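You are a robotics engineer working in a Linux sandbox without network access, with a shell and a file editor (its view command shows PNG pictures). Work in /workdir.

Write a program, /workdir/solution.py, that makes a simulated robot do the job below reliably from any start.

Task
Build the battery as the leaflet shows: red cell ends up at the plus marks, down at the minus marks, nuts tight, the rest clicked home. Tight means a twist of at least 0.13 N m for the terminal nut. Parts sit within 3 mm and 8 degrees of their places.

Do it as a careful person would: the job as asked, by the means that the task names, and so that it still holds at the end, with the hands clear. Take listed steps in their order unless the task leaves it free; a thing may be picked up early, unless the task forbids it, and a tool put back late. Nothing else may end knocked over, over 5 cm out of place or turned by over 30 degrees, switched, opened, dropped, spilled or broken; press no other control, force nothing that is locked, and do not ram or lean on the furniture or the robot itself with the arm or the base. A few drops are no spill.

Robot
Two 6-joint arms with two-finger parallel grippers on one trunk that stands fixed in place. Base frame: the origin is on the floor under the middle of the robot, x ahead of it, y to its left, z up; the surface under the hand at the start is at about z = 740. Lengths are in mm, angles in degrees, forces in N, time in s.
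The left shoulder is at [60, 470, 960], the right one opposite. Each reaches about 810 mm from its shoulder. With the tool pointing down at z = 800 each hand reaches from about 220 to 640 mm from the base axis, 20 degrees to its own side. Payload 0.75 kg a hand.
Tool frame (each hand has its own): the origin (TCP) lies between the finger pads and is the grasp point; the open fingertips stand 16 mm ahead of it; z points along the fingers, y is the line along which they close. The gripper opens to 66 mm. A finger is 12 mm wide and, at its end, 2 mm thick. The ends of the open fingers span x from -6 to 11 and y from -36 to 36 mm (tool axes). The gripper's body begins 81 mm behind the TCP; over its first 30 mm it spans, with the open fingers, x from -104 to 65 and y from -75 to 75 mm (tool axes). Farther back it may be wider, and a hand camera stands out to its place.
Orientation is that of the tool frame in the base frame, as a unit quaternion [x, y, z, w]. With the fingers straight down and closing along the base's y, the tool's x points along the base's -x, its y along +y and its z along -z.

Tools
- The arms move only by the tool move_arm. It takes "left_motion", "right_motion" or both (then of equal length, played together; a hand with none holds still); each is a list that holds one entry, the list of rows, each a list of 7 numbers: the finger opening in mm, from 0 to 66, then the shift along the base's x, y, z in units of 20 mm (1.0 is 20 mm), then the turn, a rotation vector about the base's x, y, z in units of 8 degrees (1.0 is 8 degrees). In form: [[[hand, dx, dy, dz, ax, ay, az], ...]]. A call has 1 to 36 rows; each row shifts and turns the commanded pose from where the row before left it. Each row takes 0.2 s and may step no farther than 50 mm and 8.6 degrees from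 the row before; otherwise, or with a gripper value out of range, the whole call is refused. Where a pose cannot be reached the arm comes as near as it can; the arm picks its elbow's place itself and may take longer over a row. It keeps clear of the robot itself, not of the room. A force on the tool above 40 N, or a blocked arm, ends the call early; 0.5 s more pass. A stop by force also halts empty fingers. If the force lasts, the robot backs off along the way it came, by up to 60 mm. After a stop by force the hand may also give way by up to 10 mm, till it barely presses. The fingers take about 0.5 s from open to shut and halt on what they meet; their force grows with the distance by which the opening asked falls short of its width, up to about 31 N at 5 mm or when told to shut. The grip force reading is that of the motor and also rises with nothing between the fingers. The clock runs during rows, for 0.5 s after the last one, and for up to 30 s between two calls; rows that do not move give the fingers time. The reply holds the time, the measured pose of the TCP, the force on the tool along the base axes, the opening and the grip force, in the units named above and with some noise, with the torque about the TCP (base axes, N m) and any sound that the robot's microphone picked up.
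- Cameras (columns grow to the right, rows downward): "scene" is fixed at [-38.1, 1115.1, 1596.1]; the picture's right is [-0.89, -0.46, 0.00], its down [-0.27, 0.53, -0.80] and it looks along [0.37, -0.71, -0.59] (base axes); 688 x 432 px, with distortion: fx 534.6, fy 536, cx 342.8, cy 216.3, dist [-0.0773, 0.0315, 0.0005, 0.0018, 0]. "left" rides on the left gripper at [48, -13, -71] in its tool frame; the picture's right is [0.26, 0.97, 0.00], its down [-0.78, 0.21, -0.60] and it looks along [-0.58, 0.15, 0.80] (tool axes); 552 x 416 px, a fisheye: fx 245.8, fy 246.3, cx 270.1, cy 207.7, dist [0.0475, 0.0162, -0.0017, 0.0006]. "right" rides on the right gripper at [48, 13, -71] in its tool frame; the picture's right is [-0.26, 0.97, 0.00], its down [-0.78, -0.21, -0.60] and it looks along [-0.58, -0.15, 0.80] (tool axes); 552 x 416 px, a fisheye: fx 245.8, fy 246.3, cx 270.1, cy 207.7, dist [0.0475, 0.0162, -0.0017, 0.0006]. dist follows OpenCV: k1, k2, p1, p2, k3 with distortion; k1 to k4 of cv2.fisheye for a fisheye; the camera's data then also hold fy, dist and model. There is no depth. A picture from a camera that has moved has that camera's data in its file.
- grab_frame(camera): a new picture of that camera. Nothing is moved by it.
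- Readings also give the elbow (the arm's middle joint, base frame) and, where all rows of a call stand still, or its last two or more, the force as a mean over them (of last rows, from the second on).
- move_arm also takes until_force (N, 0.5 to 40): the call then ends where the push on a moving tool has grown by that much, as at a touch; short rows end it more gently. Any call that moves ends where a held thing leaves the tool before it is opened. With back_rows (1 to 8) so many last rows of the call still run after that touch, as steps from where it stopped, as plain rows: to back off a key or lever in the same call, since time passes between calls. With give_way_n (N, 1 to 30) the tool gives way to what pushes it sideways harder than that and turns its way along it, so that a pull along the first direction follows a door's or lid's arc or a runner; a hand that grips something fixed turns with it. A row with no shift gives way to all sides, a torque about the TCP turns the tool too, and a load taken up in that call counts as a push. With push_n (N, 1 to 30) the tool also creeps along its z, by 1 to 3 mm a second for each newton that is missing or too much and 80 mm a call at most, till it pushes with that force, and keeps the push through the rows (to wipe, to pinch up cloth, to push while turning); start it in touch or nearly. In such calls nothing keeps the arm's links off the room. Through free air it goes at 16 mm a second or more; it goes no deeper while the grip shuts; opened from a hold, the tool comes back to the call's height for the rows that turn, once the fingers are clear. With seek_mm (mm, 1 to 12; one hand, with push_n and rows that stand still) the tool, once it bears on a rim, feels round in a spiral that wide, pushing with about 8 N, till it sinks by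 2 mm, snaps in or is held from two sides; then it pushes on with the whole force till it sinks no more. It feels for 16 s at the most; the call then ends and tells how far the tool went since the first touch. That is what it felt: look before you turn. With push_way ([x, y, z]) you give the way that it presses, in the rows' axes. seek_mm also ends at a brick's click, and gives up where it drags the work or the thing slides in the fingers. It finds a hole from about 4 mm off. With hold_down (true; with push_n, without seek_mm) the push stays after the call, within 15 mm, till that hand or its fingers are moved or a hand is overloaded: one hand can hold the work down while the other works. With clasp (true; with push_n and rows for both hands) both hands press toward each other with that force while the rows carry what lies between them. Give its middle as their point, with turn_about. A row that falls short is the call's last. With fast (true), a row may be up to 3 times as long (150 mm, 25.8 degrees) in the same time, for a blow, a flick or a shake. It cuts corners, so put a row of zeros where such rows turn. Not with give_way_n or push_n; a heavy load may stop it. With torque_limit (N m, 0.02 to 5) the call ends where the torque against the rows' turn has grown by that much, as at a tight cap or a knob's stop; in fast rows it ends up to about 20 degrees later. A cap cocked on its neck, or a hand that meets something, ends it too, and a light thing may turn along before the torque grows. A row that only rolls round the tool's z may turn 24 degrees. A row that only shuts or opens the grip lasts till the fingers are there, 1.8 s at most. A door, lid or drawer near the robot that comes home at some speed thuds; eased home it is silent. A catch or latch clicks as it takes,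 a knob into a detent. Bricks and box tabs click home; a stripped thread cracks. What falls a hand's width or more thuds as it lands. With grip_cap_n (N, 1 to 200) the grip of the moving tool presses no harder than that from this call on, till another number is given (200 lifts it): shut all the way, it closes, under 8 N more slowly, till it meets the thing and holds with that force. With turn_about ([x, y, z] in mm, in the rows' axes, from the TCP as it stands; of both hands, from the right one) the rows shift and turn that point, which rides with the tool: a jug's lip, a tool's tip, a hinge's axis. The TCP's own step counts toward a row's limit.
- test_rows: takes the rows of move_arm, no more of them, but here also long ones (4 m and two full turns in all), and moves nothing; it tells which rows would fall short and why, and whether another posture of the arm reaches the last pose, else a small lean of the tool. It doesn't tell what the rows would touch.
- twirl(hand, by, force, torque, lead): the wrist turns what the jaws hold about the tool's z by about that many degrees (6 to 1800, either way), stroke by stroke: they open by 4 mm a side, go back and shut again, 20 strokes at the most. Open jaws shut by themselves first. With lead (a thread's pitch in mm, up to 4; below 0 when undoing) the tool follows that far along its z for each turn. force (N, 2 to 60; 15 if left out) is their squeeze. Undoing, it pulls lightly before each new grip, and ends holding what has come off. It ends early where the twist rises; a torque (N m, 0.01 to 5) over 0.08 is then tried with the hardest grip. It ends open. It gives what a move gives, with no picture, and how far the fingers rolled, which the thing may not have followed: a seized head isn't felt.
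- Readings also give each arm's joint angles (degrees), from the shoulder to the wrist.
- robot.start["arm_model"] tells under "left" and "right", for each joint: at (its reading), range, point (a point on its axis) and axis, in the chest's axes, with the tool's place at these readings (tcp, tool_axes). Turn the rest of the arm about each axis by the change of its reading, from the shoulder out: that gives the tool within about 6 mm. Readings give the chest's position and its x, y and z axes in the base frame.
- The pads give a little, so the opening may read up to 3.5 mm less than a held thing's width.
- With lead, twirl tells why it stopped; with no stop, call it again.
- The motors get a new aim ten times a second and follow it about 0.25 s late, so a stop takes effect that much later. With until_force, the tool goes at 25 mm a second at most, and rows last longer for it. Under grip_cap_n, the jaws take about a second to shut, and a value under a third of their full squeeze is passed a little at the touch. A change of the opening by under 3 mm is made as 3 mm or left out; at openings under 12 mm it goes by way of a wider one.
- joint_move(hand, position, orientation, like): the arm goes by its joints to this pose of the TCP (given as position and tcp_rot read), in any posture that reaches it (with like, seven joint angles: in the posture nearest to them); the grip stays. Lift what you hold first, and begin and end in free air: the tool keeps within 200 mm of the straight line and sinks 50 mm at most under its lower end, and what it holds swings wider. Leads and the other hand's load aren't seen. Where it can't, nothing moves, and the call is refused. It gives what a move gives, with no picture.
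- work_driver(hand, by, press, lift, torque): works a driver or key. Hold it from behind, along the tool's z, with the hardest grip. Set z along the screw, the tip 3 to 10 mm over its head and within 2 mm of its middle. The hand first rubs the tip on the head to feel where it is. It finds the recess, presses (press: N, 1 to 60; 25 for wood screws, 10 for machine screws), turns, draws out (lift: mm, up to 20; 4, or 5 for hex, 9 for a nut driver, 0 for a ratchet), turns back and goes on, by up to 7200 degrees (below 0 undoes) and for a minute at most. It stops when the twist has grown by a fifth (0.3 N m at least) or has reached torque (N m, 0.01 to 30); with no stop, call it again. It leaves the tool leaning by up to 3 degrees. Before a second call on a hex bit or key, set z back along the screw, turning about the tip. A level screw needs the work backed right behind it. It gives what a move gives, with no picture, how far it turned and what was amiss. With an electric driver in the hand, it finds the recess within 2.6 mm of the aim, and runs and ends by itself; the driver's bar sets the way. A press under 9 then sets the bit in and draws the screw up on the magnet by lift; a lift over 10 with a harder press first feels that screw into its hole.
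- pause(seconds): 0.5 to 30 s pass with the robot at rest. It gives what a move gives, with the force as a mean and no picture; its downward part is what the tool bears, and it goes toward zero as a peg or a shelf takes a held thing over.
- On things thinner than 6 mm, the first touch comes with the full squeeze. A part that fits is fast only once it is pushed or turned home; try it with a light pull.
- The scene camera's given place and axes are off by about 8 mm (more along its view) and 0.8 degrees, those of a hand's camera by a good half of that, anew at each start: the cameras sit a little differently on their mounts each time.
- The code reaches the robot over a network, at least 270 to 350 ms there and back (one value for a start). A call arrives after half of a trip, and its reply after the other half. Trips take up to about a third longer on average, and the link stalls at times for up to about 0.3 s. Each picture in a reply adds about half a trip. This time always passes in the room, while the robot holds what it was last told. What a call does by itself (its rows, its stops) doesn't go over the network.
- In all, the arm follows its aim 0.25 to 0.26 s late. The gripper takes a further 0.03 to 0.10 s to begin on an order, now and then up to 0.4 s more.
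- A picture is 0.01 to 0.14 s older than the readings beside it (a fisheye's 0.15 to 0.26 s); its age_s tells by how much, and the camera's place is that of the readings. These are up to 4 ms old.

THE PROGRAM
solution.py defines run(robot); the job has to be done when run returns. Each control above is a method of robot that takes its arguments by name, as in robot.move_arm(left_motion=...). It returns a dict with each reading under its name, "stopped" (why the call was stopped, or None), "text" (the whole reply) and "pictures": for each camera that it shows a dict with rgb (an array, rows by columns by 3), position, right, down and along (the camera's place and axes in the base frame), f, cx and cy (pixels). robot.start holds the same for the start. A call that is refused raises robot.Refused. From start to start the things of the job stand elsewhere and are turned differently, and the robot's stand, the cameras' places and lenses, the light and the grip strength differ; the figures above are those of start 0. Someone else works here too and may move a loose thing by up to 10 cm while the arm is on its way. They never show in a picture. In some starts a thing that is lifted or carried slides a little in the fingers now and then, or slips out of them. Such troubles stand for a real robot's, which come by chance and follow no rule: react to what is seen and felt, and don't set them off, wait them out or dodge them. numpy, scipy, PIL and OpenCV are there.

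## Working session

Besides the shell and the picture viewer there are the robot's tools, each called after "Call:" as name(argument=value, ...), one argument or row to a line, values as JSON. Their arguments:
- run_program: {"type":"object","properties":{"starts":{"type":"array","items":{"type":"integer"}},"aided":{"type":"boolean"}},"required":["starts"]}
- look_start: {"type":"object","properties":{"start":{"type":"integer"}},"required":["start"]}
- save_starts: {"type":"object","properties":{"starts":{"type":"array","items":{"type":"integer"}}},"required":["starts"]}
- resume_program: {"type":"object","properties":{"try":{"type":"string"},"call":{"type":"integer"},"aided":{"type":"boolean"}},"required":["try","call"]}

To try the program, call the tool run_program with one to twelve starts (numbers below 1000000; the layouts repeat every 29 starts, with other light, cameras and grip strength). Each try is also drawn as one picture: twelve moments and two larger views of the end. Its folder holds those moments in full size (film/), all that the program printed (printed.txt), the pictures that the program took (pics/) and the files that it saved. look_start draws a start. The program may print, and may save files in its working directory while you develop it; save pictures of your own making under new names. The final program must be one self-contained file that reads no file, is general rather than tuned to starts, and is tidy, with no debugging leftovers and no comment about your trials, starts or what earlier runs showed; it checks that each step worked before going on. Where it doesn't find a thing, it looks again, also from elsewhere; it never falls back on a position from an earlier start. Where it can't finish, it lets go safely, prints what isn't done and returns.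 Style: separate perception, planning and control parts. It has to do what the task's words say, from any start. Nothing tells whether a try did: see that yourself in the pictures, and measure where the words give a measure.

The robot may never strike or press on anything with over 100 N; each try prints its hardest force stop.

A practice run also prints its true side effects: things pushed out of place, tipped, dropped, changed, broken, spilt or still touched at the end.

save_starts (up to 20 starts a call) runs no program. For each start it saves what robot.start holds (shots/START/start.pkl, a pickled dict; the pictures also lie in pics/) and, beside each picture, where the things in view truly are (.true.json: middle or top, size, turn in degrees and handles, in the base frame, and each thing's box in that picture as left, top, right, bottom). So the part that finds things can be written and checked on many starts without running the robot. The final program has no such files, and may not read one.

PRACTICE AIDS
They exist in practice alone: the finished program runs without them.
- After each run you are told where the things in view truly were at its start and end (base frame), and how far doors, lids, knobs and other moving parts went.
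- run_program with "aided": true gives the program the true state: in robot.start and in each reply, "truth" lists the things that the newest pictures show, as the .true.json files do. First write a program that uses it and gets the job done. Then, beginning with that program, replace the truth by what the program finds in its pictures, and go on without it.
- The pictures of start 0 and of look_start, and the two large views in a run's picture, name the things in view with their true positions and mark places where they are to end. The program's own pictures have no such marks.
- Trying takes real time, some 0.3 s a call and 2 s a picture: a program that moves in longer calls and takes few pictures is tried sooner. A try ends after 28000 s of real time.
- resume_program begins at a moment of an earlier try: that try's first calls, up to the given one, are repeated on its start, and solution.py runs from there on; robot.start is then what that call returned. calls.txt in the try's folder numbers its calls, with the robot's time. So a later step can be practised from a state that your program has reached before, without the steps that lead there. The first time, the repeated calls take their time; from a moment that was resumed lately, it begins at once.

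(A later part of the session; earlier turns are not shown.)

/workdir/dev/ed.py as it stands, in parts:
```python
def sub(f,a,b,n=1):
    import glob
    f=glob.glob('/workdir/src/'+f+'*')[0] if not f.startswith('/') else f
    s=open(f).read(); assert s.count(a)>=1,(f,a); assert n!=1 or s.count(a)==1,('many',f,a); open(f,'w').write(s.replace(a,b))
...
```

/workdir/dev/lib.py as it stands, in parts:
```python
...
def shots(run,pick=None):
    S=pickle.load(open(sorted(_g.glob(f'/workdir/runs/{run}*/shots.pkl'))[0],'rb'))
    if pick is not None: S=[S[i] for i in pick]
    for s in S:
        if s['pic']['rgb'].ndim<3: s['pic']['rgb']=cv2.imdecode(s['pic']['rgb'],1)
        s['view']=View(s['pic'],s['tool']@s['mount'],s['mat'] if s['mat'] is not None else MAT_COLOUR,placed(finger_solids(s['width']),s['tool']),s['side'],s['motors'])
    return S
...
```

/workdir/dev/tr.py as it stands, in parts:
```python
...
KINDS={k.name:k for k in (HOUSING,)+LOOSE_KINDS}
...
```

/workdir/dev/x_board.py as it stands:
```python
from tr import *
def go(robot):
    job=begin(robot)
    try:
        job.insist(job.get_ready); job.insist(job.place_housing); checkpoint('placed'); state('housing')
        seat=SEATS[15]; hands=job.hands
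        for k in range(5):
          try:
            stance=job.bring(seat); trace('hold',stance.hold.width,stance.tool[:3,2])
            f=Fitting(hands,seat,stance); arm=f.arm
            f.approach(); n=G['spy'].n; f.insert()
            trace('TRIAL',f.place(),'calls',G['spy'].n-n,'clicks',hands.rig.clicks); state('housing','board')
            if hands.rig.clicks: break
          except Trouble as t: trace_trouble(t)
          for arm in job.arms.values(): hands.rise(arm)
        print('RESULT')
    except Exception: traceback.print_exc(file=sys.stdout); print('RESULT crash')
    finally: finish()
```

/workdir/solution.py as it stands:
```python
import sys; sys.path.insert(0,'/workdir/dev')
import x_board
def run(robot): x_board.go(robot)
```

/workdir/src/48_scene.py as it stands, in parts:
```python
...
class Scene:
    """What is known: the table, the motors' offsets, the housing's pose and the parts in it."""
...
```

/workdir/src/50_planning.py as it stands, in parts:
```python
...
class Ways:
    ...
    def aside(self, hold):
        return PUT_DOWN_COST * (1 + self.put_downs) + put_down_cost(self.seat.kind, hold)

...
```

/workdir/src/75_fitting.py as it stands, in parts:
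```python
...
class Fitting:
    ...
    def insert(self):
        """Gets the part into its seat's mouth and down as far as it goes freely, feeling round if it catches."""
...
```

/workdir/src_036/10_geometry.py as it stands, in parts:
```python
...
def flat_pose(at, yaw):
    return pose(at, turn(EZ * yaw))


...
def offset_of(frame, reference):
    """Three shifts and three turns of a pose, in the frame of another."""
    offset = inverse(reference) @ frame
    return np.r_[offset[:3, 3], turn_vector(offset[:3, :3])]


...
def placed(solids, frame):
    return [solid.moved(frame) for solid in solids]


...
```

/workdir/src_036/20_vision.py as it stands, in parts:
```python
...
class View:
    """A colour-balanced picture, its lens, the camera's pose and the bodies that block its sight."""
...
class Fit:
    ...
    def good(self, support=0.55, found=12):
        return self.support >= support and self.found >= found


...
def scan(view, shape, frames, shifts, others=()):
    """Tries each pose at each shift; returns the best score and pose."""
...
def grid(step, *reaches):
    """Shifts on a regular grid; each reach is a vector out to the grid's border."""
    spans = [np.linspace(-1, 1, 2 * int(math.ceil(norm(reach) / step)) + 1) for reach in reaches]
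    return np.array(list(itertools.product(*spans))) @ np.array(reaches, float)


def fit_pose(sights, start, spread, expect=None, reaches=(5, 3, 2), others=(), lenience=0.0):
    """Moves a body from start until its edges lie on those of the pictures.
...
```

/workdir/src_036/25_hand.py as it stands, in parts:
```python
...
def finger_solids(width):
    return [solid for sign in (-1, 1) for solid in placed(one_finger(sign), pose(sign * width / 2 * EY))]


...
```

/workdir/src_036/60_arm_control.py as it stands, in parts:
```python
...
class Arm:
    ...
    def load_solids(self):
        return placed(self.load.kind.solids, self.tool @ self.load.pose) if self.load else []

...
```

```bash
cd /workdir; cat dev/ed.py dev/lib.py | head -80; python3 - <<'E'
import sys; sys.path.insert(0,'dev')
from ed import sub
sub('75_fitting','''        fit = fit_pose([(view, self.scene.assembly_shape)], self.housing, [1.5, 1.5, 1, 0.4, 0.4, 0.6],
                       others=self.arm.load_solids())
''','''        fit = self.scene.follow_housing(view, self.housing, self.arm.load_solids())
''')
sub('48_scene','''    def fit_in_seat(self''','''    def follow_housing(self, view, start, others):
        """Fits the housing where it was in the last picture or, failing that, a little aside."""
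        sights = [(view, self.assembly_shape)]
        fit = fit_pose(sights, start, [1.5, 1.5, 1, 0.4, 0.4, 0.6], others=others)
        if fit.good(0.6, 25):
            return fit
        frames = [start @ flat_pose((0, 0, 0), yaw) for yaw in range(-6, 7, 2)]
        start = scan(view, self.assembly_shape, frames, grid(1.5, 9 * EX, 9 * EY), others)[1]
        moved = fit_pose(sights, start, [3, 3, 2, 0.4, 0.4, 2], reaches=(6, 3, 2), others=others)
        return moved if moved.support > fit.support + 0.15 else fit

    def fit_in_seat(self''')
E
grep -n "def follow_housing" src/*.py; cat src/20_vision.py | sed -n 1,400p | grep -n "def \|class "
```

```text
def sub(f,a,b,n=1):
    import glob
    f=glob.glob('/workdir/src/'+f+'*')[0] if not f.startswith('/') else f
    s=open(f).read(); assert s.count(a)>=1,(f,a); assert n!=1 or s.count(a)==1,('many',f,a); open(f,'w').write(s.replace(a,b))
def fn(f,name,new):
    """replace a function or method (by its def line) with new text"""
    import glob,re
    f=glob.glob('/workdir/src/'+f+'*')[0]; L=open(f).read().split('\n')
    i=[k for k,l in enumerate(L) if re.match(r'\s*(def|class) %s\b'%name,l)]; assert len(i)==1,(name,i); i=i[0]
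    ind=len(L[i])-len(L[i].lstrip()); j=i+1
    while j<len(L) and (not L[j].strip() or len(L[j])-len(L[j].lstrip())>ind): j+=1
    while not L[j-1].strip(): j-=1
    open(f,'w').write('\n'.join(L[:i]+new.strip('\n').split('\n')+L[j:]))
"""all of src/ in one namespace, for development"""
import glob as _g, pickle, json, time, sys
for _f in sorted(_g.glob('/workdir/src/*.py')):
    exec(compile(open(_f).read(),_f,'exec'))
np.set_printoptions(precision=2,suppress=True,linewidth=170)
def read_pose(o,h): return pose(o[h+'_position'],Rotation.from_quat(o[h+'_tcp_rot']).as_matrix())
def pic_pose(p):
    u,_,v=np.linalg.svd(np.column_stack([p['right'],p['down'],p['along']])); return pose(p['position'],u@v)
def draw(view,sets,scale=2,crop=None,gamma=.8):
    im=(255*np.clip(view.rgb/255,0,1)**gamma).astype(np.uint8)
    im=cv2.resize(im,None,fx=scale,fy=scale,interpolation=cv2.INTER_CUBIC)
    for uv,col in sets:
        for u in uv:
            if np.isfinite(u).all() and abs(u).max()<5000: cv2.circle(im,tuple(int(round(x)) for x in ((u+.5)*scale-.5)*8),9,col,-1,cv2.LINE_AA,3)
    if crop is not None:
        x0,y0,x1,y1=[int(c*scale) for c in crop]; im=im[max(y0,0):y1,max(x0,0):x1]
    return im
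def sheet(ims,cols=2,out='/workdir/tmp/a.png'):
    h=max(i.shape[0] for i in ims); w=max(i.shape[1] for i in ims)
    W=np.zeros((h*((len(ims)+cols-1)//cols),w*min(cols,len(ims)),3),np.uint8)
    for k,i in enumerate(ims): W[k//cols*h:k//cols*h+i.shape[0],k%cols*w:k%cols*w+i.shape[1]]=i
    cv2.imwrite(out,W[...,::-1])
PAL=[(220,0,0),(0,150,0),(0,0,230),(200,140,0),(170,0,200),(0,160,170),(90,90,90)]
def plot(series,w=320,h=300,title='',bold=None):
    """series: list of (x,y)"""
    im=np.full((h,w,3),255,np.uint8)
    X=np.concatenate([s[0] for s in series]); Y=np.concatenate([s[1] for s in series])
    x0,x1,y0,y1=np.nanmin(X),np.nanmax(X)+1e-6,np.nanmin(Y),np.nanmax(Y)+1e-6
    f=lambda x,y:(int(35+(x-x0)/(x1-x0)*(w-45)),int(h-20-(y-y0)/(y1-y0)*(h-40)))
    def ticks(a,b):
        st=min([s for s in (.1,.2,.5,1,2,5,10,20,50,100,200,500) if (b-a)/s<8] or [1000]); return np.arange(np.ceil(a/st)*st,b,st)
    for t in ticks(x0,x1): cv2.line(im,f(t,y0),f(t,y1),(220,220,220)); cv2.putText(im,'%g'%round(t,2),(f(t,y0)[0]-8,h-5),0,.38,(0,0,0))
    for t in ticks(y0,y1): cv2.line(im,f(x0,t),f(x1,t),(220,220,220)); cv2.putText(im,'%g'%round(t,2),(2,f(x0,t)[1]+4),0,.38,(0,0,0))
    for k,(x,y) in enumerate(series):
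        P=[f(a,b) for a,b in zip(x,y) if np.isfinite(a+b)]
        cv2.polylines(im,[np.array(P)],False,PAL[k%7],2 if k==bold else 1,cv2.LINE_AA)
        for p in P: cv2.circle(im,p,2 if k==bold else 1,PAL[k%7],-1)
    cv2.putText(im,title,(40,12),0,.45,(0,0,0)); return im
def shots(run,pick=None):
    S=pickle.load(open(sorted(_g.glob(f'/workdir/runs/{run}*/shots.pkl'))[0],'rb'))
    if pick is not None: S=[S[i] for i in pick]
    for s in S:
        if s['pic']['rgb'].ndim<3: s['pic']['rgb']=cv2.imdecode(s['pic']['rgb'],1)
        s['view']=View(s['pic'],s['tool']@s['mount'],s['mat'] if s['mat'] is not None else MAT_COLOUR,placed(finger_solids(s['width']),s['tool']),s['side'],s['motors'])
    return S
def label(im,t):
    im=im.copy(); cv2.putText(im,str(t),(4,14),0,.5,(255,0,255),1,cv2.LINE_AA); return im
def gallery(run,pick,cols=3,scale=1.1,crop=None):
    S=shots(run); I=[i for i,s in enumerate(S) if (i in pick if not isinstance(pick,str) else any(p in s['tag'] for p in pick.split('|')))]
    sheet([label(draw(S[i]['view'],[],scale,crop,1),'%d %s'%(i,S[i]['tag'])) for i in I],cols)
src/48_scene.py:119:    def follow_housing(self, view, start, others):
25:def ramp(x, edge, width):
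29:def hsv_of(rgb):
35:def likeness(hsv, colour):
43:def shade(rgb, kind):
52:def mat_colour(rgb):
64:class View:
67:    def __init__(self, picture, eye, mat, blinds=(), side=None, motors=None):
78:    def hsv(self):
81:    def without_picture(self):
86:    def layer(self, kind):
93:    def lens(self, p):
109:    def project(self, points):
112:    def rays(self, pixels):
119:    def on_level(self, pixels, z):
124:    def inside(self, pixels, border=4):
130:    def sees(self, points, others=(), margin=1.0):
137:    def sample(self, pixels, image=None):
145:class Edges:
152:    def __init__(self, points=None, along=None, across=None, kind="any"):
158:    def __len__(self):
161:    def __getitem__(self, keep):
164:    def __add__(self, other):
168:    def moved(self, frame):
172:    def unhidden(self, eye, solids, margin=-0.4):
178:    def in_picture(self, view):
187:def line_edges(a, b, across, kind, spacing=2.0):
194:def ring_edges(centre, radius, kind, count=24, inward=False):
200:def frame_edges(xs, ys, z, kind, spacing=2.0):
209:def rod_sides(eye, x, y, radius, zs, kind, spacing=2.0):
221:def rod_rim(eye, centre, radius, up, kind, count=24, near_kind=None):
233:def rod_edges(eye, radius, zs, kind, count=24, near_kind=None):
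239:def bore_edges(eye, x, y, radius, zs, kind, count=18):
249:def box_edges(eye, xs, ys, zs, kind, crease=None, spacing=2.0):
269:def contrast(inner, outer, kinds):
278:def search_edges(view, pixels, normals, kinds, reach, lenience):
297:class Fit:
300:    def __init__(self, frame, covariance, sure=(0.0,)):
305:    def good(self, support=0.55, found=12):
309:def best_fit(fits):
313:def visible_edges(view, shape, frame, others=()):
325:def scan(view, shape, frames, shifts, others=()):
347:def grid(step, *reaches):
353:def fit_pose(sights, start, spread, expect=None, reaches=(5, 3, 2), others=(), lenience=0.0):
380:        def misses(trial):
```

```bash
cd /workdir/dev; cat > t_fh.py <<'E'
from tr import *
import sys
for run,i in (('038_start13',57),('038_start1/',49)):
    s=shots(run.rstrip('/')+('' if not run.endswith('/') else ''),[i])[0] if not run.endswith('/') else None
    if s is None:
        S=pickle.load(open('/workdir/runs/038_start1/shots.pkl','rb')); s=S[i]; s['pic']['rgb']=cv2.imdecode(s['pic']['rgb'],1)
        s['view']=View(s['pic'],s['tool']@s['mount'],s['mat'],placed(finger_solids(s['width']),s['tool']),s['side'],s['motors'])
    sc=Scene(); sc.fitted=[SEATS[k] for k in s['fitted']]
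    F=[f for f in s['fits'] if f[1]=='housing'][0][2]
    others=placed(KINDS[s['load'][0]].solids,s['tool']@s['load'][1])
    t=time.time(); fit=sc.follow_housing(s['view'],F,others); print(run,fit.support,fit.found,offset_of(fit.pose,F),time.time()-t)
E
python3 t_fh.py
```

```text
038_start13 0.927710843373494 231 [ 0.55  1.8   1.23  0.13  0.03 -0.15] 0.014743566513061523
038_start1/ 0.9519230769230769 198 [-0.07 -4.9  -0.23 -0.02  0.12 -0.87] 0.07247447967529297
```

```bash
cd /workdir; printf "import sys; sys.path.insert(0,'/workdir/dev')\nimport tr\ndef run(robot): tr.whole(robot)\n" > solution.py
```

```text
(no output)
```

Call:
run_program(
  starts=[12,13,14,15,16,17,18,19,20,21,22,23],
  aided=true,
)

```text
start 12: the program ran to its end; ended at 3133 s after 1616 calls; force stops 0; side effects: none; picture: runs/039_start12/film.png
truly, at the start (base frame, mm): battery housing middle [350.0, 134.0, 786.0], turned 27.0 degrees; battery cell middle [444.0, 450.0, 779.0], turned -90.0 degrees; battery cell middle [444.0, 400.0, 779.0], turned -90.0 degrees; battery cell middle [456.0, 234.0, 775.0], turned -148.0 degrees; battery cell middle [380.0, 308.0, 775.0], turned 47.0 degrees; battery cell middle [558.0, 470.0, 775.0], turned 180.0 degrees; battery cell middle [496.0, 400.0, 779.0], turned -90.0 degrees; battery cell middle [609.0, 236.0, 775.0], turned 94.0 degrees; battery cell middle [522.0, 98.0, 775.0], turned 109.0 degrees; cell spacer middle [655.0, 461.0, 755.0], turned 42.0 degrees; copper contact disc middle [321.0, -66.0, 746.0], turned -78.0 degrees; copper contact disc middle [368.0, -204.0, 746.0], turned -157.0 degrees; terminal nut middle [472.0, 27.0, 747.0], turned 122.0 degrees; terminal nut middle [485.0, 10.0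, 747.0], turned 35.0 degrees; battery cover middle [739.0, -232.0, 755.0], turned -16.0 degrees; balance board middle [523.0, -190.0, 762.0], turned -100.0 degrees
truly, at the end (base frame, mm): battery housing middle [346.0, -3.0, 786.0], turned 26.0 degrees; battery cell middle [297.0, -13.0, 779.0], turned 160.0 degrees; battery cell middle [307.0, -36.0, 779.0], turned 99.0 degrees; battery cell middle [273.0, -24.0, 779.0], turned -169.0 degrees; battery cell middle [356.0, -13.0, 779.0], turned 100.0 degrees; battery cell middle [333.0, -23.0, 779.0], turned 101.0 degrees; battery cell middle [322.0, 0.0, 779.0], turned -122.0 degrees; battery cell middle [284.0, -47.0, 779.0], turned 34.0 degrees; battery cell middle [345.0, 11.0, 779.0], turned 54.0 degrees; cell spacer middle [315.0, -18.0, 810.0], turned -154.0 degrees; battery cover middle [315.0, -18.0, 827.0], turned 26.0 degrees; balance board middle [523.0, -190.0, 762.0], turned -100.0 degrees; blade fuse middle [444.0, -2.0, 744.0], turned -153.0 degrees; socket cap middle [528.0, 45.0, 748.0], turned -166.0 degrees; cell holder middle [470.0, 375.0, 749.0], turned -90.0 degrees; spacer rest middle [619.0, 377.0, 746.0], turned -80.0 degrees

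start 13: the program ran to its end; ended at 2556 s after 1186 calls; force stops 0; side effects: none; picture: runs/039_start13/film.png
truly, at the start (base frame, mm): battery housing middle [487.0, 151.0, 786.0], turned -15.0 degrees; battery cell middle [260.0, 407.0, 775.0], turned -127.0 degrees; battery cell middle [336.0, 426.0, 775.0], turned -75.0 degrees; battery cell middle [354.0, 383.0, 775.0], turned 25.0 degrees; battery cell middle [341.0, 207.0, 775.0], turned 156.0 degrees; battery cell middle [455.0, 518.0, 775.0], turned -70.0 degrees; battery cell middle [496.0, 400.0, 779.0], turned -90.0 degrees; battery cell middle [496.0, 350.0, 779.0], turned -90.0 degrees; battery cell middle [485.0, 244.0, 775.0], turned 91.0 degrees; cell spacer middle [603.0, 419.0, 758.0], turned 129.0 degrees; copper contact disc middle [686.0, -263.0, 746.0], turned 156.0 degrees; copper contact disc middle [597.0, 52.0, 746.0], turned 113.0 degrees; terminal nut middle [361.0, -29.0, 747.0], turned -62.0 degrees; terminal nut middle [393.0, -74.0, 747.0], turned 52.0 degrees; battery cover middle [427.0, -308.0, 755.0], turned 174.0 degrees; balance board middle [535.0, -176.0, 762.0], turned -80.0 degrees
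truly, at the end (base frame, mm): battery housing middle [313.0, -22.0, 786.0], turned -39.0 degrees; battery cell middle [266.0, -1.0, 779.0], turned -171.0 degrees; battery cell middle [308.0, -35.0, 779.0], turned 38.0 degrees; battery cell middle [324.0, -15.0, 779.0], turned -167.0 degrees; battery cell middle [289.0, -19.0, 779.0], turned 140.0 degrees; battery cell middle [247.0, 16.0, 779.0], turned 92.0 degrees; cell spacer middle [286.0, 0.0, 810.0], turned 140.0 degrees; battery cover middle [286.0, 0.0, 827.0], turned -39.0 degrees; balance board middle [535.0, -176.0, 762.0], turned -80.0 degrees; blade fuse middle [254.0, -98.0, 744.0], turned 169.0 degrees; socket cap middle [651.0, -91.0, 748.0], turned 144.0 degrees; cell holder middle [467.0, 375.0, 749.0], turned -89.0 degrees; spacer rest middle [590.0, 355.0, 746.0], turned -90.0 degrees; fittings holder middle [496.0, -114.0, 750.0], turned -80.0 degrees

start 14: the program ran to its end; ended at 2562 s after 1130 calls; force stops 0; side effects: none; picture: runs/039_start14/film.png
truly, at the start (base frame, mm): battery housing middle [349.0, 144.0, 786.0], turned 99.0 degrees; battery cell middle [418.0, 548.0, 775.0], turned -27.0 degrees; battery cell middle [447.0, 394.0, 779.0], turned -89.0 degrees; battery cell middle [288.0, 313.0, 775.0], turned 118.0 degrees; battery cell middle [342.0, 305.0, 775.0], turned -171.0 degrees; battery cell middle [544.0, 568.0, 775.0], turned 150.0 degrees; battery cell middle [499.0, 394.0, 779.0], turned -89.0 degrees; battery cell middle [500.0, 344.0, 779.0], turned -89.0 degrees; battery cell middle [501.0, 294.0, 779.0], turned -89.0 degrees; cell spacer middle [602.0, 88.0, 746.0], turned 33.0 degrees; copper contact disc middle [477.0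, 146.0, 746.0], turned 39.0 degrees; copper contact disc middle [594.0, -243.0, 746.0], turned -65.0 degrees; terminal nut middle [474.0, -44.0, 747.0], turned 175.0 degrees; terminal nut middle [367.0, -96.0, 747.0], turned -126.0 degrees; battery cover middle [689.0, -164.0, 755.0], turned 104.0 degrees; balance board middle [497.0, -218.0, 762.0], turned -90.0 degrees
truly, at the end (base frame, mm): battery housing middle [289.0, -33.0, 786.0], turned -83.0 degrees; battery cell middle [302.0, -36.0, 779.0], turned -10.0 degrees; battery cell middle [277.0, -40.0, 779.0], turned 142.0 degrees; battery cell middle [268.0, 39.0, 779.0], turned 82.0 degrees; battery cell middle [293.0, 42.0, 779.0], turned 82.0 degrees; battery cell middle [274.0, -14.0, 779.0], turned 68.0 degrees; cell spacer middle [285.0, 2.0, 810.0], turned -84.0 degrees; copper contact disc middle [281.0, 28.0, 819.0], turned -67.0 degrees; copper contact disc middle [288.0, -25.0, 819.0], turned 66.0 degrees; terminal nut middle [288.0, -25.0, 832.0], turned 102.0 degrees; terminal nut middle [282.0, 28.0, 832.0], turned -123.0 degrees; battery cover middle [682.0, -217.0, 767.0], turned 105.0 degrees; balance board middle [422.0, -221.0, 762.0], turned -114.0 degrees; blade fuse middle [408.0, -328.0, 744.0], turned -79.0 degrees; socket cap middle [566.0, -138.0, 748.0], turned 176.0 degrees; cell holder middle [472.0, 369.0, 749.0], turned -89.0 degrees

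start 15: the program ran to its end; ended at 2338 s after 1105 calls; force stops 0; side effects: none; picture: runs/039_start15/film.png
truly, at the start (base frame, mm): battery housing middle [358.0, 31.0, 786.0], turned 178.0 degrees; battery cell middle [357.0, 368.0, 775.0], turned -41.0 degrees; battery cell middle [452.0, 305.0, 779.0], turned -90.0 degrees; battery cell middle [339.0, 206.0, 775.0], turned 10.0 degrees; battery cell middle [356.0, 161.0, 775.0], turned 47.0 degrees; battery cell middle [483.0, 424.0, 775.0], turned -54.0 degrees; battery cell middle [504.0, 304.0, 779.0], turned -90.0 degrees; battery cell middle [504.0, 254.0, 779.0], turned -90.0 degrees; battery cell middle [517.0, 154.0, 775.0], turned -96.0 degrees; cell spacer middle [650.0, 341.0, 746.0], turned 124.0 degrees; copper contact disc middle [625.0, -388.0, 746.0], turned -88.0 degrees; copper contact disc middle [375.0, -282.0, 746.0], turned -149.0 degrees; terminal nut middle [342.0, -160.0, 747.0], turned -105.0 degrees; terminal nut middle [363.0, -216.0, 747.0], turned 80.0 degrees; battery cover middle [535.0, 47.0, 755.0], turned -110.0 degrees; balance board middle [525.0, -310.0, 762.0], turned -96.0 degrees
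truly, at the end (base frame, mm): battery housing middle [319.0, -27.0, 786.0], turned -43.0 degrees; battery cell middle [331.0, -21.0, 779.0], turned -138.0 degrees; battery cell middle [273.0, 33.0, 779.0], turned -48.0 degrees; battery cell middle [291.0, 16.0, 779.0], turned 99.0 degrees; battery cell middle [312.0, -4.0, 779.0], turned -178.0 degrees; battery cell middle [314.0, -40.0, 779.0], turned -24.0 degrees; cell spacer middle [293.0, -4.0, 810.0], turned 137.0 degrees; battery cover middle [292.0, -4.0, 827.0], turned -43.0 degrees; balance board middle [525.0, -310.0, 762.0], turned -96.0 degrees; blade fuse middle [476.0, -474.0, 744.0], turned 119.0 degrees; socket cap middle [348.0, -371.0, 748.0], turned -140.0 degrees; cell holder middle [478.0, 279.0, 749.0], turned -90.0 degrees; fittings holder middle [505.0, -239.0, 750.0], turned -96.0 degrees; spacer rest middle [590.0, 255.0, 746.0], turned -90.0 degrees

start 16: the program ran to its end; ended at 2472 s after 1128 calls; force stops 0; side effects: none; picture: runs/039_start16/film.png
truly, at the start (base frame, mm): battery housing middle [567.0, 33.0, 786.0], turned -47.0 degrees; battery cell middle [408.0, 406.0, 775.0], turned -172.0 degrees; battery cell middle [290.0, 313.0, 775.0], turned 70.0 degrees; battery cell middle [341.0, 195.0, 775.0], turned 140.0 degrees; battery cell middle [371.0, 138.0, 775.0], turned 165.0 degrees; battery cell middle [460.0, 414.0, 775.0], turned 132.0 degrees; battery cell middle [496.0, 300.0, 779.0], turned -90.0 degrees; battery cell middle [496.0, 250.0, 779.0], turned -90.0 degrees; battery cell middle [426.0, 140.0, 775.0], turned -83.0 degrees; cell spacer middle [604.0, 339.0, 755.0], turned 22.0 degrees; copper contact disc middle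 [380.0, 17.0, 746.0], turned 42.0 degrees; copper contact disc middle [636.0, -379.0, 746.0], turned -6.0 degrees; terminal nut middle [387.0, -66.0, 747.0], turned -167.0 degrees; terminal nut middle [354.0, -194.0, 747.0], turned 127.0 degrees; battery cover middle [636.0, -220.0, 755.0], turned -87.0 degrees; balance board middle [544.0, -230.0, 762.0], turned -86.0 degrees
truly, at the end (base frame, mm): battery housing middle [281.0, -24.0, 786.0], turned -77.0 degrees; battery cell middle [294.0, -26.0, 779.0], turned -40.0 degrees; battery cell middle [251.0, 45.0, 779.0], turned 39.0 degrees; battery cell middle [276.0, 51.0, 779.0], turned 89.0 degrees; battery cell middle [282.0, 27.0, 779.0], turned -153.0 degrees; battery cell middle [289.0, -2.0, 779.0], turned -179.0 degrees; cell spacer middle [273.0, 9.0, 810.0], turned -77.0 degrees; battery cover middle [273.0, 9.0, 827.0], turned -77.0 degrees; balance board middle [544.0, -230.0, 762.0], turned -86.0 degrees; blade fuse middle [465.0, -357.0, 744.0], turned -60.0 degrees; socket cap middle [544.0, -336.0, 748.0], turned 152.0 degrees; cell holder middle [469.0, 275.0, 749.0], turned -90.0 degrees; fittings holder middle [513.0, -164.0, 750.0], turned -86.0 degrees; spacer rest middle [590.0, 255.0, 746.0], turned -90.0 degrees

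start 17: the program ran to its end; ended at 2335 s after 1148 calls; force stops 0; side effects: none; picture: runs/039_start17/film.png
truly, at the start (base frame, mm): battery housing middle [526.0, -2.0, 786.0], turned -107.0 degrees; battery cell middle [444.0, 350.0, 779.0], turned -90.0 degrees; battery cell middle [318.0, 200.0, 775.0], turned 44.0 degrees; battery cell middle [444.0, 250.0, 779.0], turned -90.0 degrees; battery cell middle [443.0, 112.0, 775.0], turned 92.0 degrees; battery cell middle [621.0, 355.0, 775.0], turned -48.0 degrees; battery cell middle [496.0, 300.0, 779.0], turned -90.0 degrees; battery cell middle [496.0, 250.0, 779.0], turned -90.0 degrees; battery cell middle [427.0, 67.0, 775.0], turned -92.0 degrees; cell spacer middle [301.0, 134.0, 746.0], turned 3.0 degrees; copper contact disc middle [332.0, 2.0, 746.0], turned 26.0 degrees; copper contact disc middle [365.0, -322.0, 746.0], turned 109.0 degrees; terminal nut middle [467.0, -169.0, 761.0], turned -75.0 degrees; terminal nut middle [521.0, -235.0, 761.0], turned -18.0 degrees; battery cover middle [325.0, -155.0, 755.0], turned -166.0 degrees; balance board middle [561.0, -285.0, 762.0], turned -75.0 degrees
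truly, at the end (base frame, mm): battery housing middle [323.0, -8.0, 786.0], turned -48.0 degrees; battery cell middle [318.0, 16.0, 779.0], turned -166.0 degrees; battery cell middle [281.0, 20.0, 779.0], turned -17.0 degrees; battery cell middle [282.0, 56.0, 779.0], turned -152.0 degrees; battery cell middle [316.0, -20.0, 779.0], turned -49.0 degrees; battery cell middle [335.0, -3.0, 779.0], turned -136.0 degrees; battery cell middle [300.0, -1.0, 779.0], turned -108.0 degrees; battery cell middle [263.0, 38.0, 779.0], turned -91.0 degrees; battery cell middle [299.0, 37.0, 779.0], turned -136.0 degrees; cell spacer middle [299.0, 19.0, 810.0], turned -48.0 degrees; copper contact disc middle [317.0, -2.0, 819.0], turned -33.0 degrees; copper contact disc middle [281.0, 38.0, 819.0], turned -60.0 degrees; terminal nut middle [281.0, 38.0, 832.0], turned -54.0 degrees; terminal nut middle [317.0, -2.0, 832.0], turned -26.0 degrees; battery cover middle [299.0, 19.0, 827.0], turned -48.0 degrees; balance board middle [362.0, -51.0, 787.0], turned -48.0 degrees

start 18: the program ran to its end; ended at 2354 s after 1134 calls; force stops 0; side effects: none; picture: runs/039_start18/film.png
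truly, at the start (base frame, mm): battery housing middle [525.0, 92.0, 786.0], turned -157.0 degrees; battery cell middle [310.0, 407.0, 775.0], turned 79.0 degrees; battery cell middle [482.0, 406.0, 779.0], turned -97.0 degrees; battery cell middle [528.0, 237.0, 775.0], turned 91.0 degrees; battery cell middle [378.0, 117.0, 775.0], turned -104.0 degrees; battery cell middle [540.0, 450.0, 779.0], turned -97.0 degrees; battery cell middle [534.0, 400.0, 779.0], turned -97.0 degrees; battery cell middle [528.0, 350.0, 779.0], turned -97.0 degrees; battery cell middle [522.0, 301.0, 779.0], turned -97.0 degrees; cell spacer middle [668.0, 250.0, 753.0], turned 95.0 degrees; copper contact disc middle [515.0, -132.0, 759.0], turned -45.0 degrees; copper contact disc middle [604.0, -333.0, 746.0], turned -23.0 degrees; terminal nut middle [453.0, -86.0, 747.0], turned -160.0 degrees; terminal nut middle [397.0, -143.0, 747.0], turned 13.0 degrees; battery cover middle [687.0, -190.0, 755.0], turned -178.0 degrees; balance board middle [549.0, -194.0, 762.0], turned -89.0 degrees
truly, at the end (base frame, mm): battery housing middle [315.0, -22.0, 786.0], turned -40.0 degrees; battery cell middle [327.0, -16.0, 779.0], turned -46.0 degrees; battery cell middle [266.0, 36.0, 779.0], turned 36.0 degrees; battery cell middle [310.0, -35.0, 779.0], turned -153.0 degrees; battery cell middle [285.0, 19.0, 779.0], turned -78.0 degrees; battery cell middle [308.0, 1.0, 779.0], turned -168.0 degrees; battery cell middle [291.0, -18.0, 779.0], turned 118.0 degrees; cell spacer middle [289.0, 0.0, 810.0], turned 140.0 degrees; battery cover middle [289.0, 0.0, 827.0], turned -40.0 degrees; balance board middle [549.0, -194.0, 762.0], turned -89.0 degrees; blade fuse middle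 [474.0, -401.0, 744.0], turned -120.0 degrees; socket cap middle [405.0, -220.0, 748.0], turned 113.0 degrees; cell holder middle [504.0, 378.0, 749.0], turned -97.0 degrees; spacer rest middle [640.0, 355.0, 746.0], turned -90.0 degrees; fittings holder middle [520.0, -127.0, 750.0], turned -89.0 degrees

start 19: the program ran to its end; ended at 2215 s after 1068 calls; force stops 0; side effects: none; picture: runs/039_start19/film.png
truly, at the start (base frame, mm): battery housing middle [320.0, 21.0, 786.0], turned -171.0 degrees; battery cell middle [230.0, 344.0, 775.0], turned -54.0 degrees; battery cell middle [344.0, 250.0, 775.0], turned -168.0 degrees; battery cell middle [348.0, 130.0, 775.0], turned -74.0 degrees; battery cell middle [506.0, -17.0, 775.0], turned -142.0 degrees; battery cell middle [504.0, 346.0, 779.0], turned -90.0 degrees; battery cell middle [504.0, 296.0, 779.0], turned -90.0 degrees; battery cell middle [504.0, 246.0, 779.0], turned -90.0 degrees; battery cell middle [504.0, 196.0, 779.0], turned -90.0 degrees; cell spacer middle [603.0, 34.0, 746.0], turned 66.0 degrees; copper contact disc middle [566.0, -464.0, 746.0], turned -6.0 degrees; copper contact disc middle [244.0, -89.0, 746.0], turned -132.0 degrees; terminal nut middle [441.0, -138.0, 761.0], turned -29.0 degrees; terminal nut middle [397.0, -251.0, 747.0], turned 151.0 degrees; battery cover middle [598.0, -118.0, 755.0], turned -59.0 degrees; balance board middle [494.0, -292.0, 762.0], turned -86.0 degrees
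truly, at the end (base frame, mm): battery housing middle [318.0, -17.0, 786.0], turned -42.0 degrees; battery cell middle [330.0, -10.0, 779.0], turned 13.0 degrees; battery cell middle [254.0, 24.0, 779.0], turned -57.0 degrees; battery cell middle [294.0, -13.0, 779.0], turned -171.0 degrees; battery cell middle [273.0, 7.0, 779.0], turned -162.0 degrees; battery cell middle [313.0, -29.0, 779.0], turned 153.0 degrees; cell spacer middle [292.0, 7.0, 810.0], turned 138.0 degrees; battery cover middle [292.0, 7.0, 827.0], turned 138.0 degrees; balance board middle [362.0, -55.0, 787.0], turned -42.0 degrees; blade fuse middle [346.0, -41.0, 789.0], turned -42.0 degrees; socket cap middle [377.0, -69.0, 792.0], turned 138.0 degrees; cell holder middle [475.0, 272.0, 749.0], turned -90.0 degrees; fittings holder middle [461.0, -227.0, 750.0], turned -86.0 degrees; spacer rest middle [590.0, 255.0, 746.0], turned -90.0 degrees

start 20: the program ran to its end; ended at 1578 s after 768 calls; force stops 0; side effects: cp nut0 is still touched; picture: runs/039_start20/film.png
truly, at the start (base frame, mm): battery housing middle [364.0, 79.0, 786.0], turned 136.0 degrees; battery cell middle [444.0, 350.0, 779.0], turned -90.0 degrees; battery cell middle [444.0, 300.0, 779.0], turned -90.0 degrees; battery cell middle [386.0, 262.0, 775.0], turned 13.0 degrees; battery cell middle [444.0, 200.0, 779.0], turned -90.0 degrees; battery cell middle [621.0, 416.0, 775.0], turned -38.0 degrees; battery cell middle [496.0, 300.0, 779.0], turned -90.0 degrees; battery cell middle [496.0, 250.0, 779.0], turned -90.0 degrees; battery cell middle [595.0, 43.0, 775.0], turned -45.0 degrees; cell spacer middle [610.0, 258.0, 757.0], turned 167.0 degrees; copper contact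 disc middle [340.0, -384.0, 746.0], turned -6.0 degrees; copper contact disc middle [327.0, -215.0, 746.0], turned -68.0 degrees; terminal nut middle [458.0, -127.0, 750.0], turned 154.0 degrees; terminal nut middle [478.0, -220.0, 761.0], turned 40.0 degrees; battery cover middle [609.0, -35.0, 755.0], turned 17.0 degrees; balance board middle [504.0, -298.0, 762.0], turned -110.0 degrees
truly, at the end (base frame, mm): battery housing middle [306.0, 0.0, 786.0], turned 40.0 degrees; battery cell middle [298.0, -23.0, 779.0], turned -22.0 degrees; battery cell middle [256.0, -58.0, 779.0], turned -125.0 degrees; battery cell middle [302.0, 13.0, 779.0], turned -58.0 degrees; battery cell middle [276.0, -42.0, 779.0], turned 114.0 degrees; battery cell middle [260.0, -21.0, 779.0], turned 128.0 degrees; battery cell middle [317.0, -7.0, 779.0], turned -155.0 degrees; cell spacer middle [279.0, -23.0, 810.0], turned 39.0 degrees; copper contact disc middle [300.0, -6.0, 819.0], turned 54.0 degrees; copper contact disc middle [258.0, -40.0, 819.0], turned -43.0 degrees; terminal nut middle [315.0, -397.0, 958.0], turned -165.0 degrees; terminal nut middle [478.0, -220.0, 761.0], turned 40.0 degrees; battery cover middle [609.0, -35.0, 755.0], turned 17.0 degrees; balance board middle [504.0, -298.0, 762.0], turned -110.0 degrees; blade fuse middle [396.0, -83.0, 744.0], turned -24.0 degrees; socket cap middle [681.0, -186.0, 748.0], turned 142.0 degrees

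start 21: the program ran to its end; ended at 2849 s after 1333 calls; force stops 0; side effects: none; picture: runs/039_start21/film.png
truly, at the start (base frame, mm): battery housing middle [570.0, -20.0, 786.0], turned 133.0 degrees; battery cell middle [427.0, 376.0, 775.0], turned 45.0 degrees; battery cell middle [444.0, 250.0, 779.0], turned -90.0 degrees; battery cell middle [350.0, 245.0, 775.0], turned 115.0 degrees; battery cell middle [380.0, 109.0, 775.0], turned 107.0 degrees; battery cell middle [691.0, 327.0, 775.0], turned -30.0 degrees; battery cell middle [496.0, 250.0, 779.0], turned -90.0 degrees; battery cell middle [496.0, 200.0, 779.0], turned -90.0 degrees; battery cell middle [582.0, 117.0, 775.0], turned 123.0 degrees; cell spacer middle [341.0, 1.0, 746.0], turned -123.0 degrees; copper contact disc middle [468.0, -459.0, 746.0], turned 172.0 degrees; copper contact disc middle [582.0, -197.0, 746.0], turned -71.0 degrees; terminal nut middle [407.0, -119.0, 747.0], turned 157.0 degrees; terminal nut middle [470.0, -147.0, 747.0], turned -30.0 degrees; battery cover middle [733.0, -428.0, 755.0], turned 51.0 degrees; balance board middle [500.0, -357.0, 762.0], turned -90.0 degrees
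truly, at the end (base frame, mm): battery housing middle [290.0, -24.0, 786.0], turned -82.0 degrees; battery cell middle [296.0, 27.0, 779.0], turned 98.0 degrees; battery cell middle [293.0, 52.0, 779.0], turned 22.0 degrees; battery cell middle [304.0, -26.0, 779.0], turned 173.0 degrees; battery cell middle [300.0, -1.0, 779.0], turned 158.0 degrees; battery cell middle [267.0, 48.0, 779.0], turned 53.0 degrees; cell spacer middle [285.0, 11.0, 810.0], turned 98.0 degrees; battery cover middle [285.0, 11.0, 827.0], turned 98.0 degrees; balance board middle [299.0, -81.0, 787.0], turned -82.0 degrees; socket cap middle [302.0, -102.0, 792.0], turned -81.0 degrees; fittings holder middle [471.0, -290.0, 750.0], turned -91.0 degrees; cell holder middle [469.0, 226.0, 749.0], turned -90.0 degrees; spacer rest middle [590.0, 205.0, 746.0], turned -90.0 degrees

start 22: the program ran to its end; ended at 2114 s after 1041 calls; force stops 0; side effects: none; picture: runs/039_start22/film.png
truly, at the start (base frame, mm): battery housing middle [412.0, 47.0, 786.0], turned 111.0 degrees; battery cell middle [444.0, 350.0, 779.0], turned -90.0 degrees; battery cell middle [444.0, 300.0, 779.0], turned -90.0 degrees; battery cell middle [345.0, 247.0, 775.0], turned 151.0 degrees; battery cell middle [312.0, 178.0, 775.0], turned -94.0 degrees; battery cell middle [581.0, 366.0, 775.0], turned 144.0 degrees; battery cell middle [496.0, 300.0, 779.0], turned -90.0 degrees; battery cell middle [496.0, 250.0, 779.0], turned -90.0 degrees; battery cell middle [496.0, 200.0, 779.0], turned -90.0 degrees; cell spacer middle [689.0, 288.0, 759.0], turned 157.0 degrees; copper contact disc middle [477.0, -198.0, 753.0], turned 114.0 degrees; copper contact disc middle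 [487.0, -102.0, 746.0], turned 8.0 degrees; terminal nut middle [400.0, -258.0, 761.0], turned -163.0 degrees; terminal nut middle [345.0, -290.0, 761.0], turned 3.0 degrees; battery cover middle [587.0, -22.0, 755.0], turned -90.0 degrees; balance board middle [415.0, -332.0, 762.0], turned -98.0 degrees
truly, at the end (base frame, mm): battery housing middle [319.0, -6.0, 786.0], turned -41.0 degrees; battery cell middle [273.0, 16.0, 779.0], turned -175.0 degrees; battery cell middle [254.0, 33.0, 779.0], turned -176.0 degrees; battery cell middle [331.0, 0.0, 779.0], turned -136.0 degrees; battery cell middle [295.0, -3.0, 779.0], turned 139.0 degrees; battery cell middle [314.0, -19.0, 779.0], turned -159.0 degrees; cell spacer middle [292.0, 16.0, 810.0], turned 139.0 degrees; battery cover middle [292.0, 16.0, 827.0], turned -42.0 degrees; balance board middle [363.0, -44.0, 787.0], turned -41.0 degrees; blade fuse middle [347.0, -30.0, 789.0], turned -41.0 degrees; socket cap middle [379.0, -58.0, 792.0], turned -41.0 degrees; fittings holder middle [397.0, -262.0, 750.0], turned -99.0 degrees; cell holder middle [468.0, 276.0, 749.0], turned -90.0 degrees; spacer rest middle [667.0, 251.0, 746.0], turned -119.0 degrees

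start 23: the program ran to its end; ended at 1655 s after 794 calls; force stops 0; side effects: none; picture: runs/039_start23/film.png
truly, at the start (base frame, mm): battery housing middle [555.0, -2.0, 786.0], turned -173.0 degrees; battery cell middle [460.0, 430.0, 775.0], turned 93.0 degrees; battery cell middle [287.0, 232.0, 775.0], turned -91.0 degrees; battery cell middle [297.0, 191.0, 775.0], turned 69.0 degrees; battery cell middle [439.0, 82.0, 775.0], turned 63.0 degrees; battery cell middle [496.0, 350.0, 779.0], turned -90.0 degrees; battery cell middle [496.0, 300.0, 779.0], turned -90.0 degrees; battery cell middle [496.0, 250.0, 779.0], turned -90.0 degrees; battery cell middle [369.0, 72.0, 775.0], turned -97.0 degrees; cell spacer middle [591.0, 223.0, 758.0], turned 104.0 degrees; copper contact disc middle [406.0, -377.0, 746.0], turned 165.0 degrees; copper contact disc middle [341.0, -66.0, 746.0], turned -153.0 degrees; terminal nut middle [371.0, -245.0, 747.0], turned 23.0 degrees; terminal nut middle [452.0, -256.0, 761.0], turned -178.0 degrees; battery cover middle [679.0, -253.0, 755.0], turned 138.0 degrees; balance board middle [507.0, -282.0, 762.0], turned -92.0 degrees
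truly, at the end (base frame, mm): battery housing middle [316.0, -27.0, 786.0], turned -60.0 degrees; battery cell middle [281.0, 10.0, 779.0], turned -5.0 degrees; battery cell middle [295.0, -16.0, 779.0], turned 149.0 degrees; battery cell middle [317.0, -3.0, 779.0], turned -21.0 degrees; battery cell middle [267.0, 32.0, 779.0], turned 63.0 degrees; battery cell middle [308.0, -38.0, 779.0], turned 165.0 degrees; battery cell middle [303.0, 23.0, 779.0], turned 75.0 degrees; battery cell middle [505.0, 243.0, 784.0], turned -90.0 degrees; battery cell middle [290.0, 44.0, 779.0], turned -172.0 degrees; cell spacer middle [591.0, 223.0, 758.0], turned 104.0 degrees; copper contact disc middle [406.0, -377.0, 746.0], turned 165.0 degrees; copper contact disc middle [482.0, -468.0, 746.0], turned 88.0 degrees; terminal nut middle [371.0, -245.0, 747.0], turned 23.0 degrees; terminal nut middle [452.0, -256.0, 761.0], turned -178.0 degrees; battery cover middle [679.0, -253.0, 755.0], turned 138.0 degrees; balance board middle [507.0, -282.0, 762.0], turned -92.0 degrees
```

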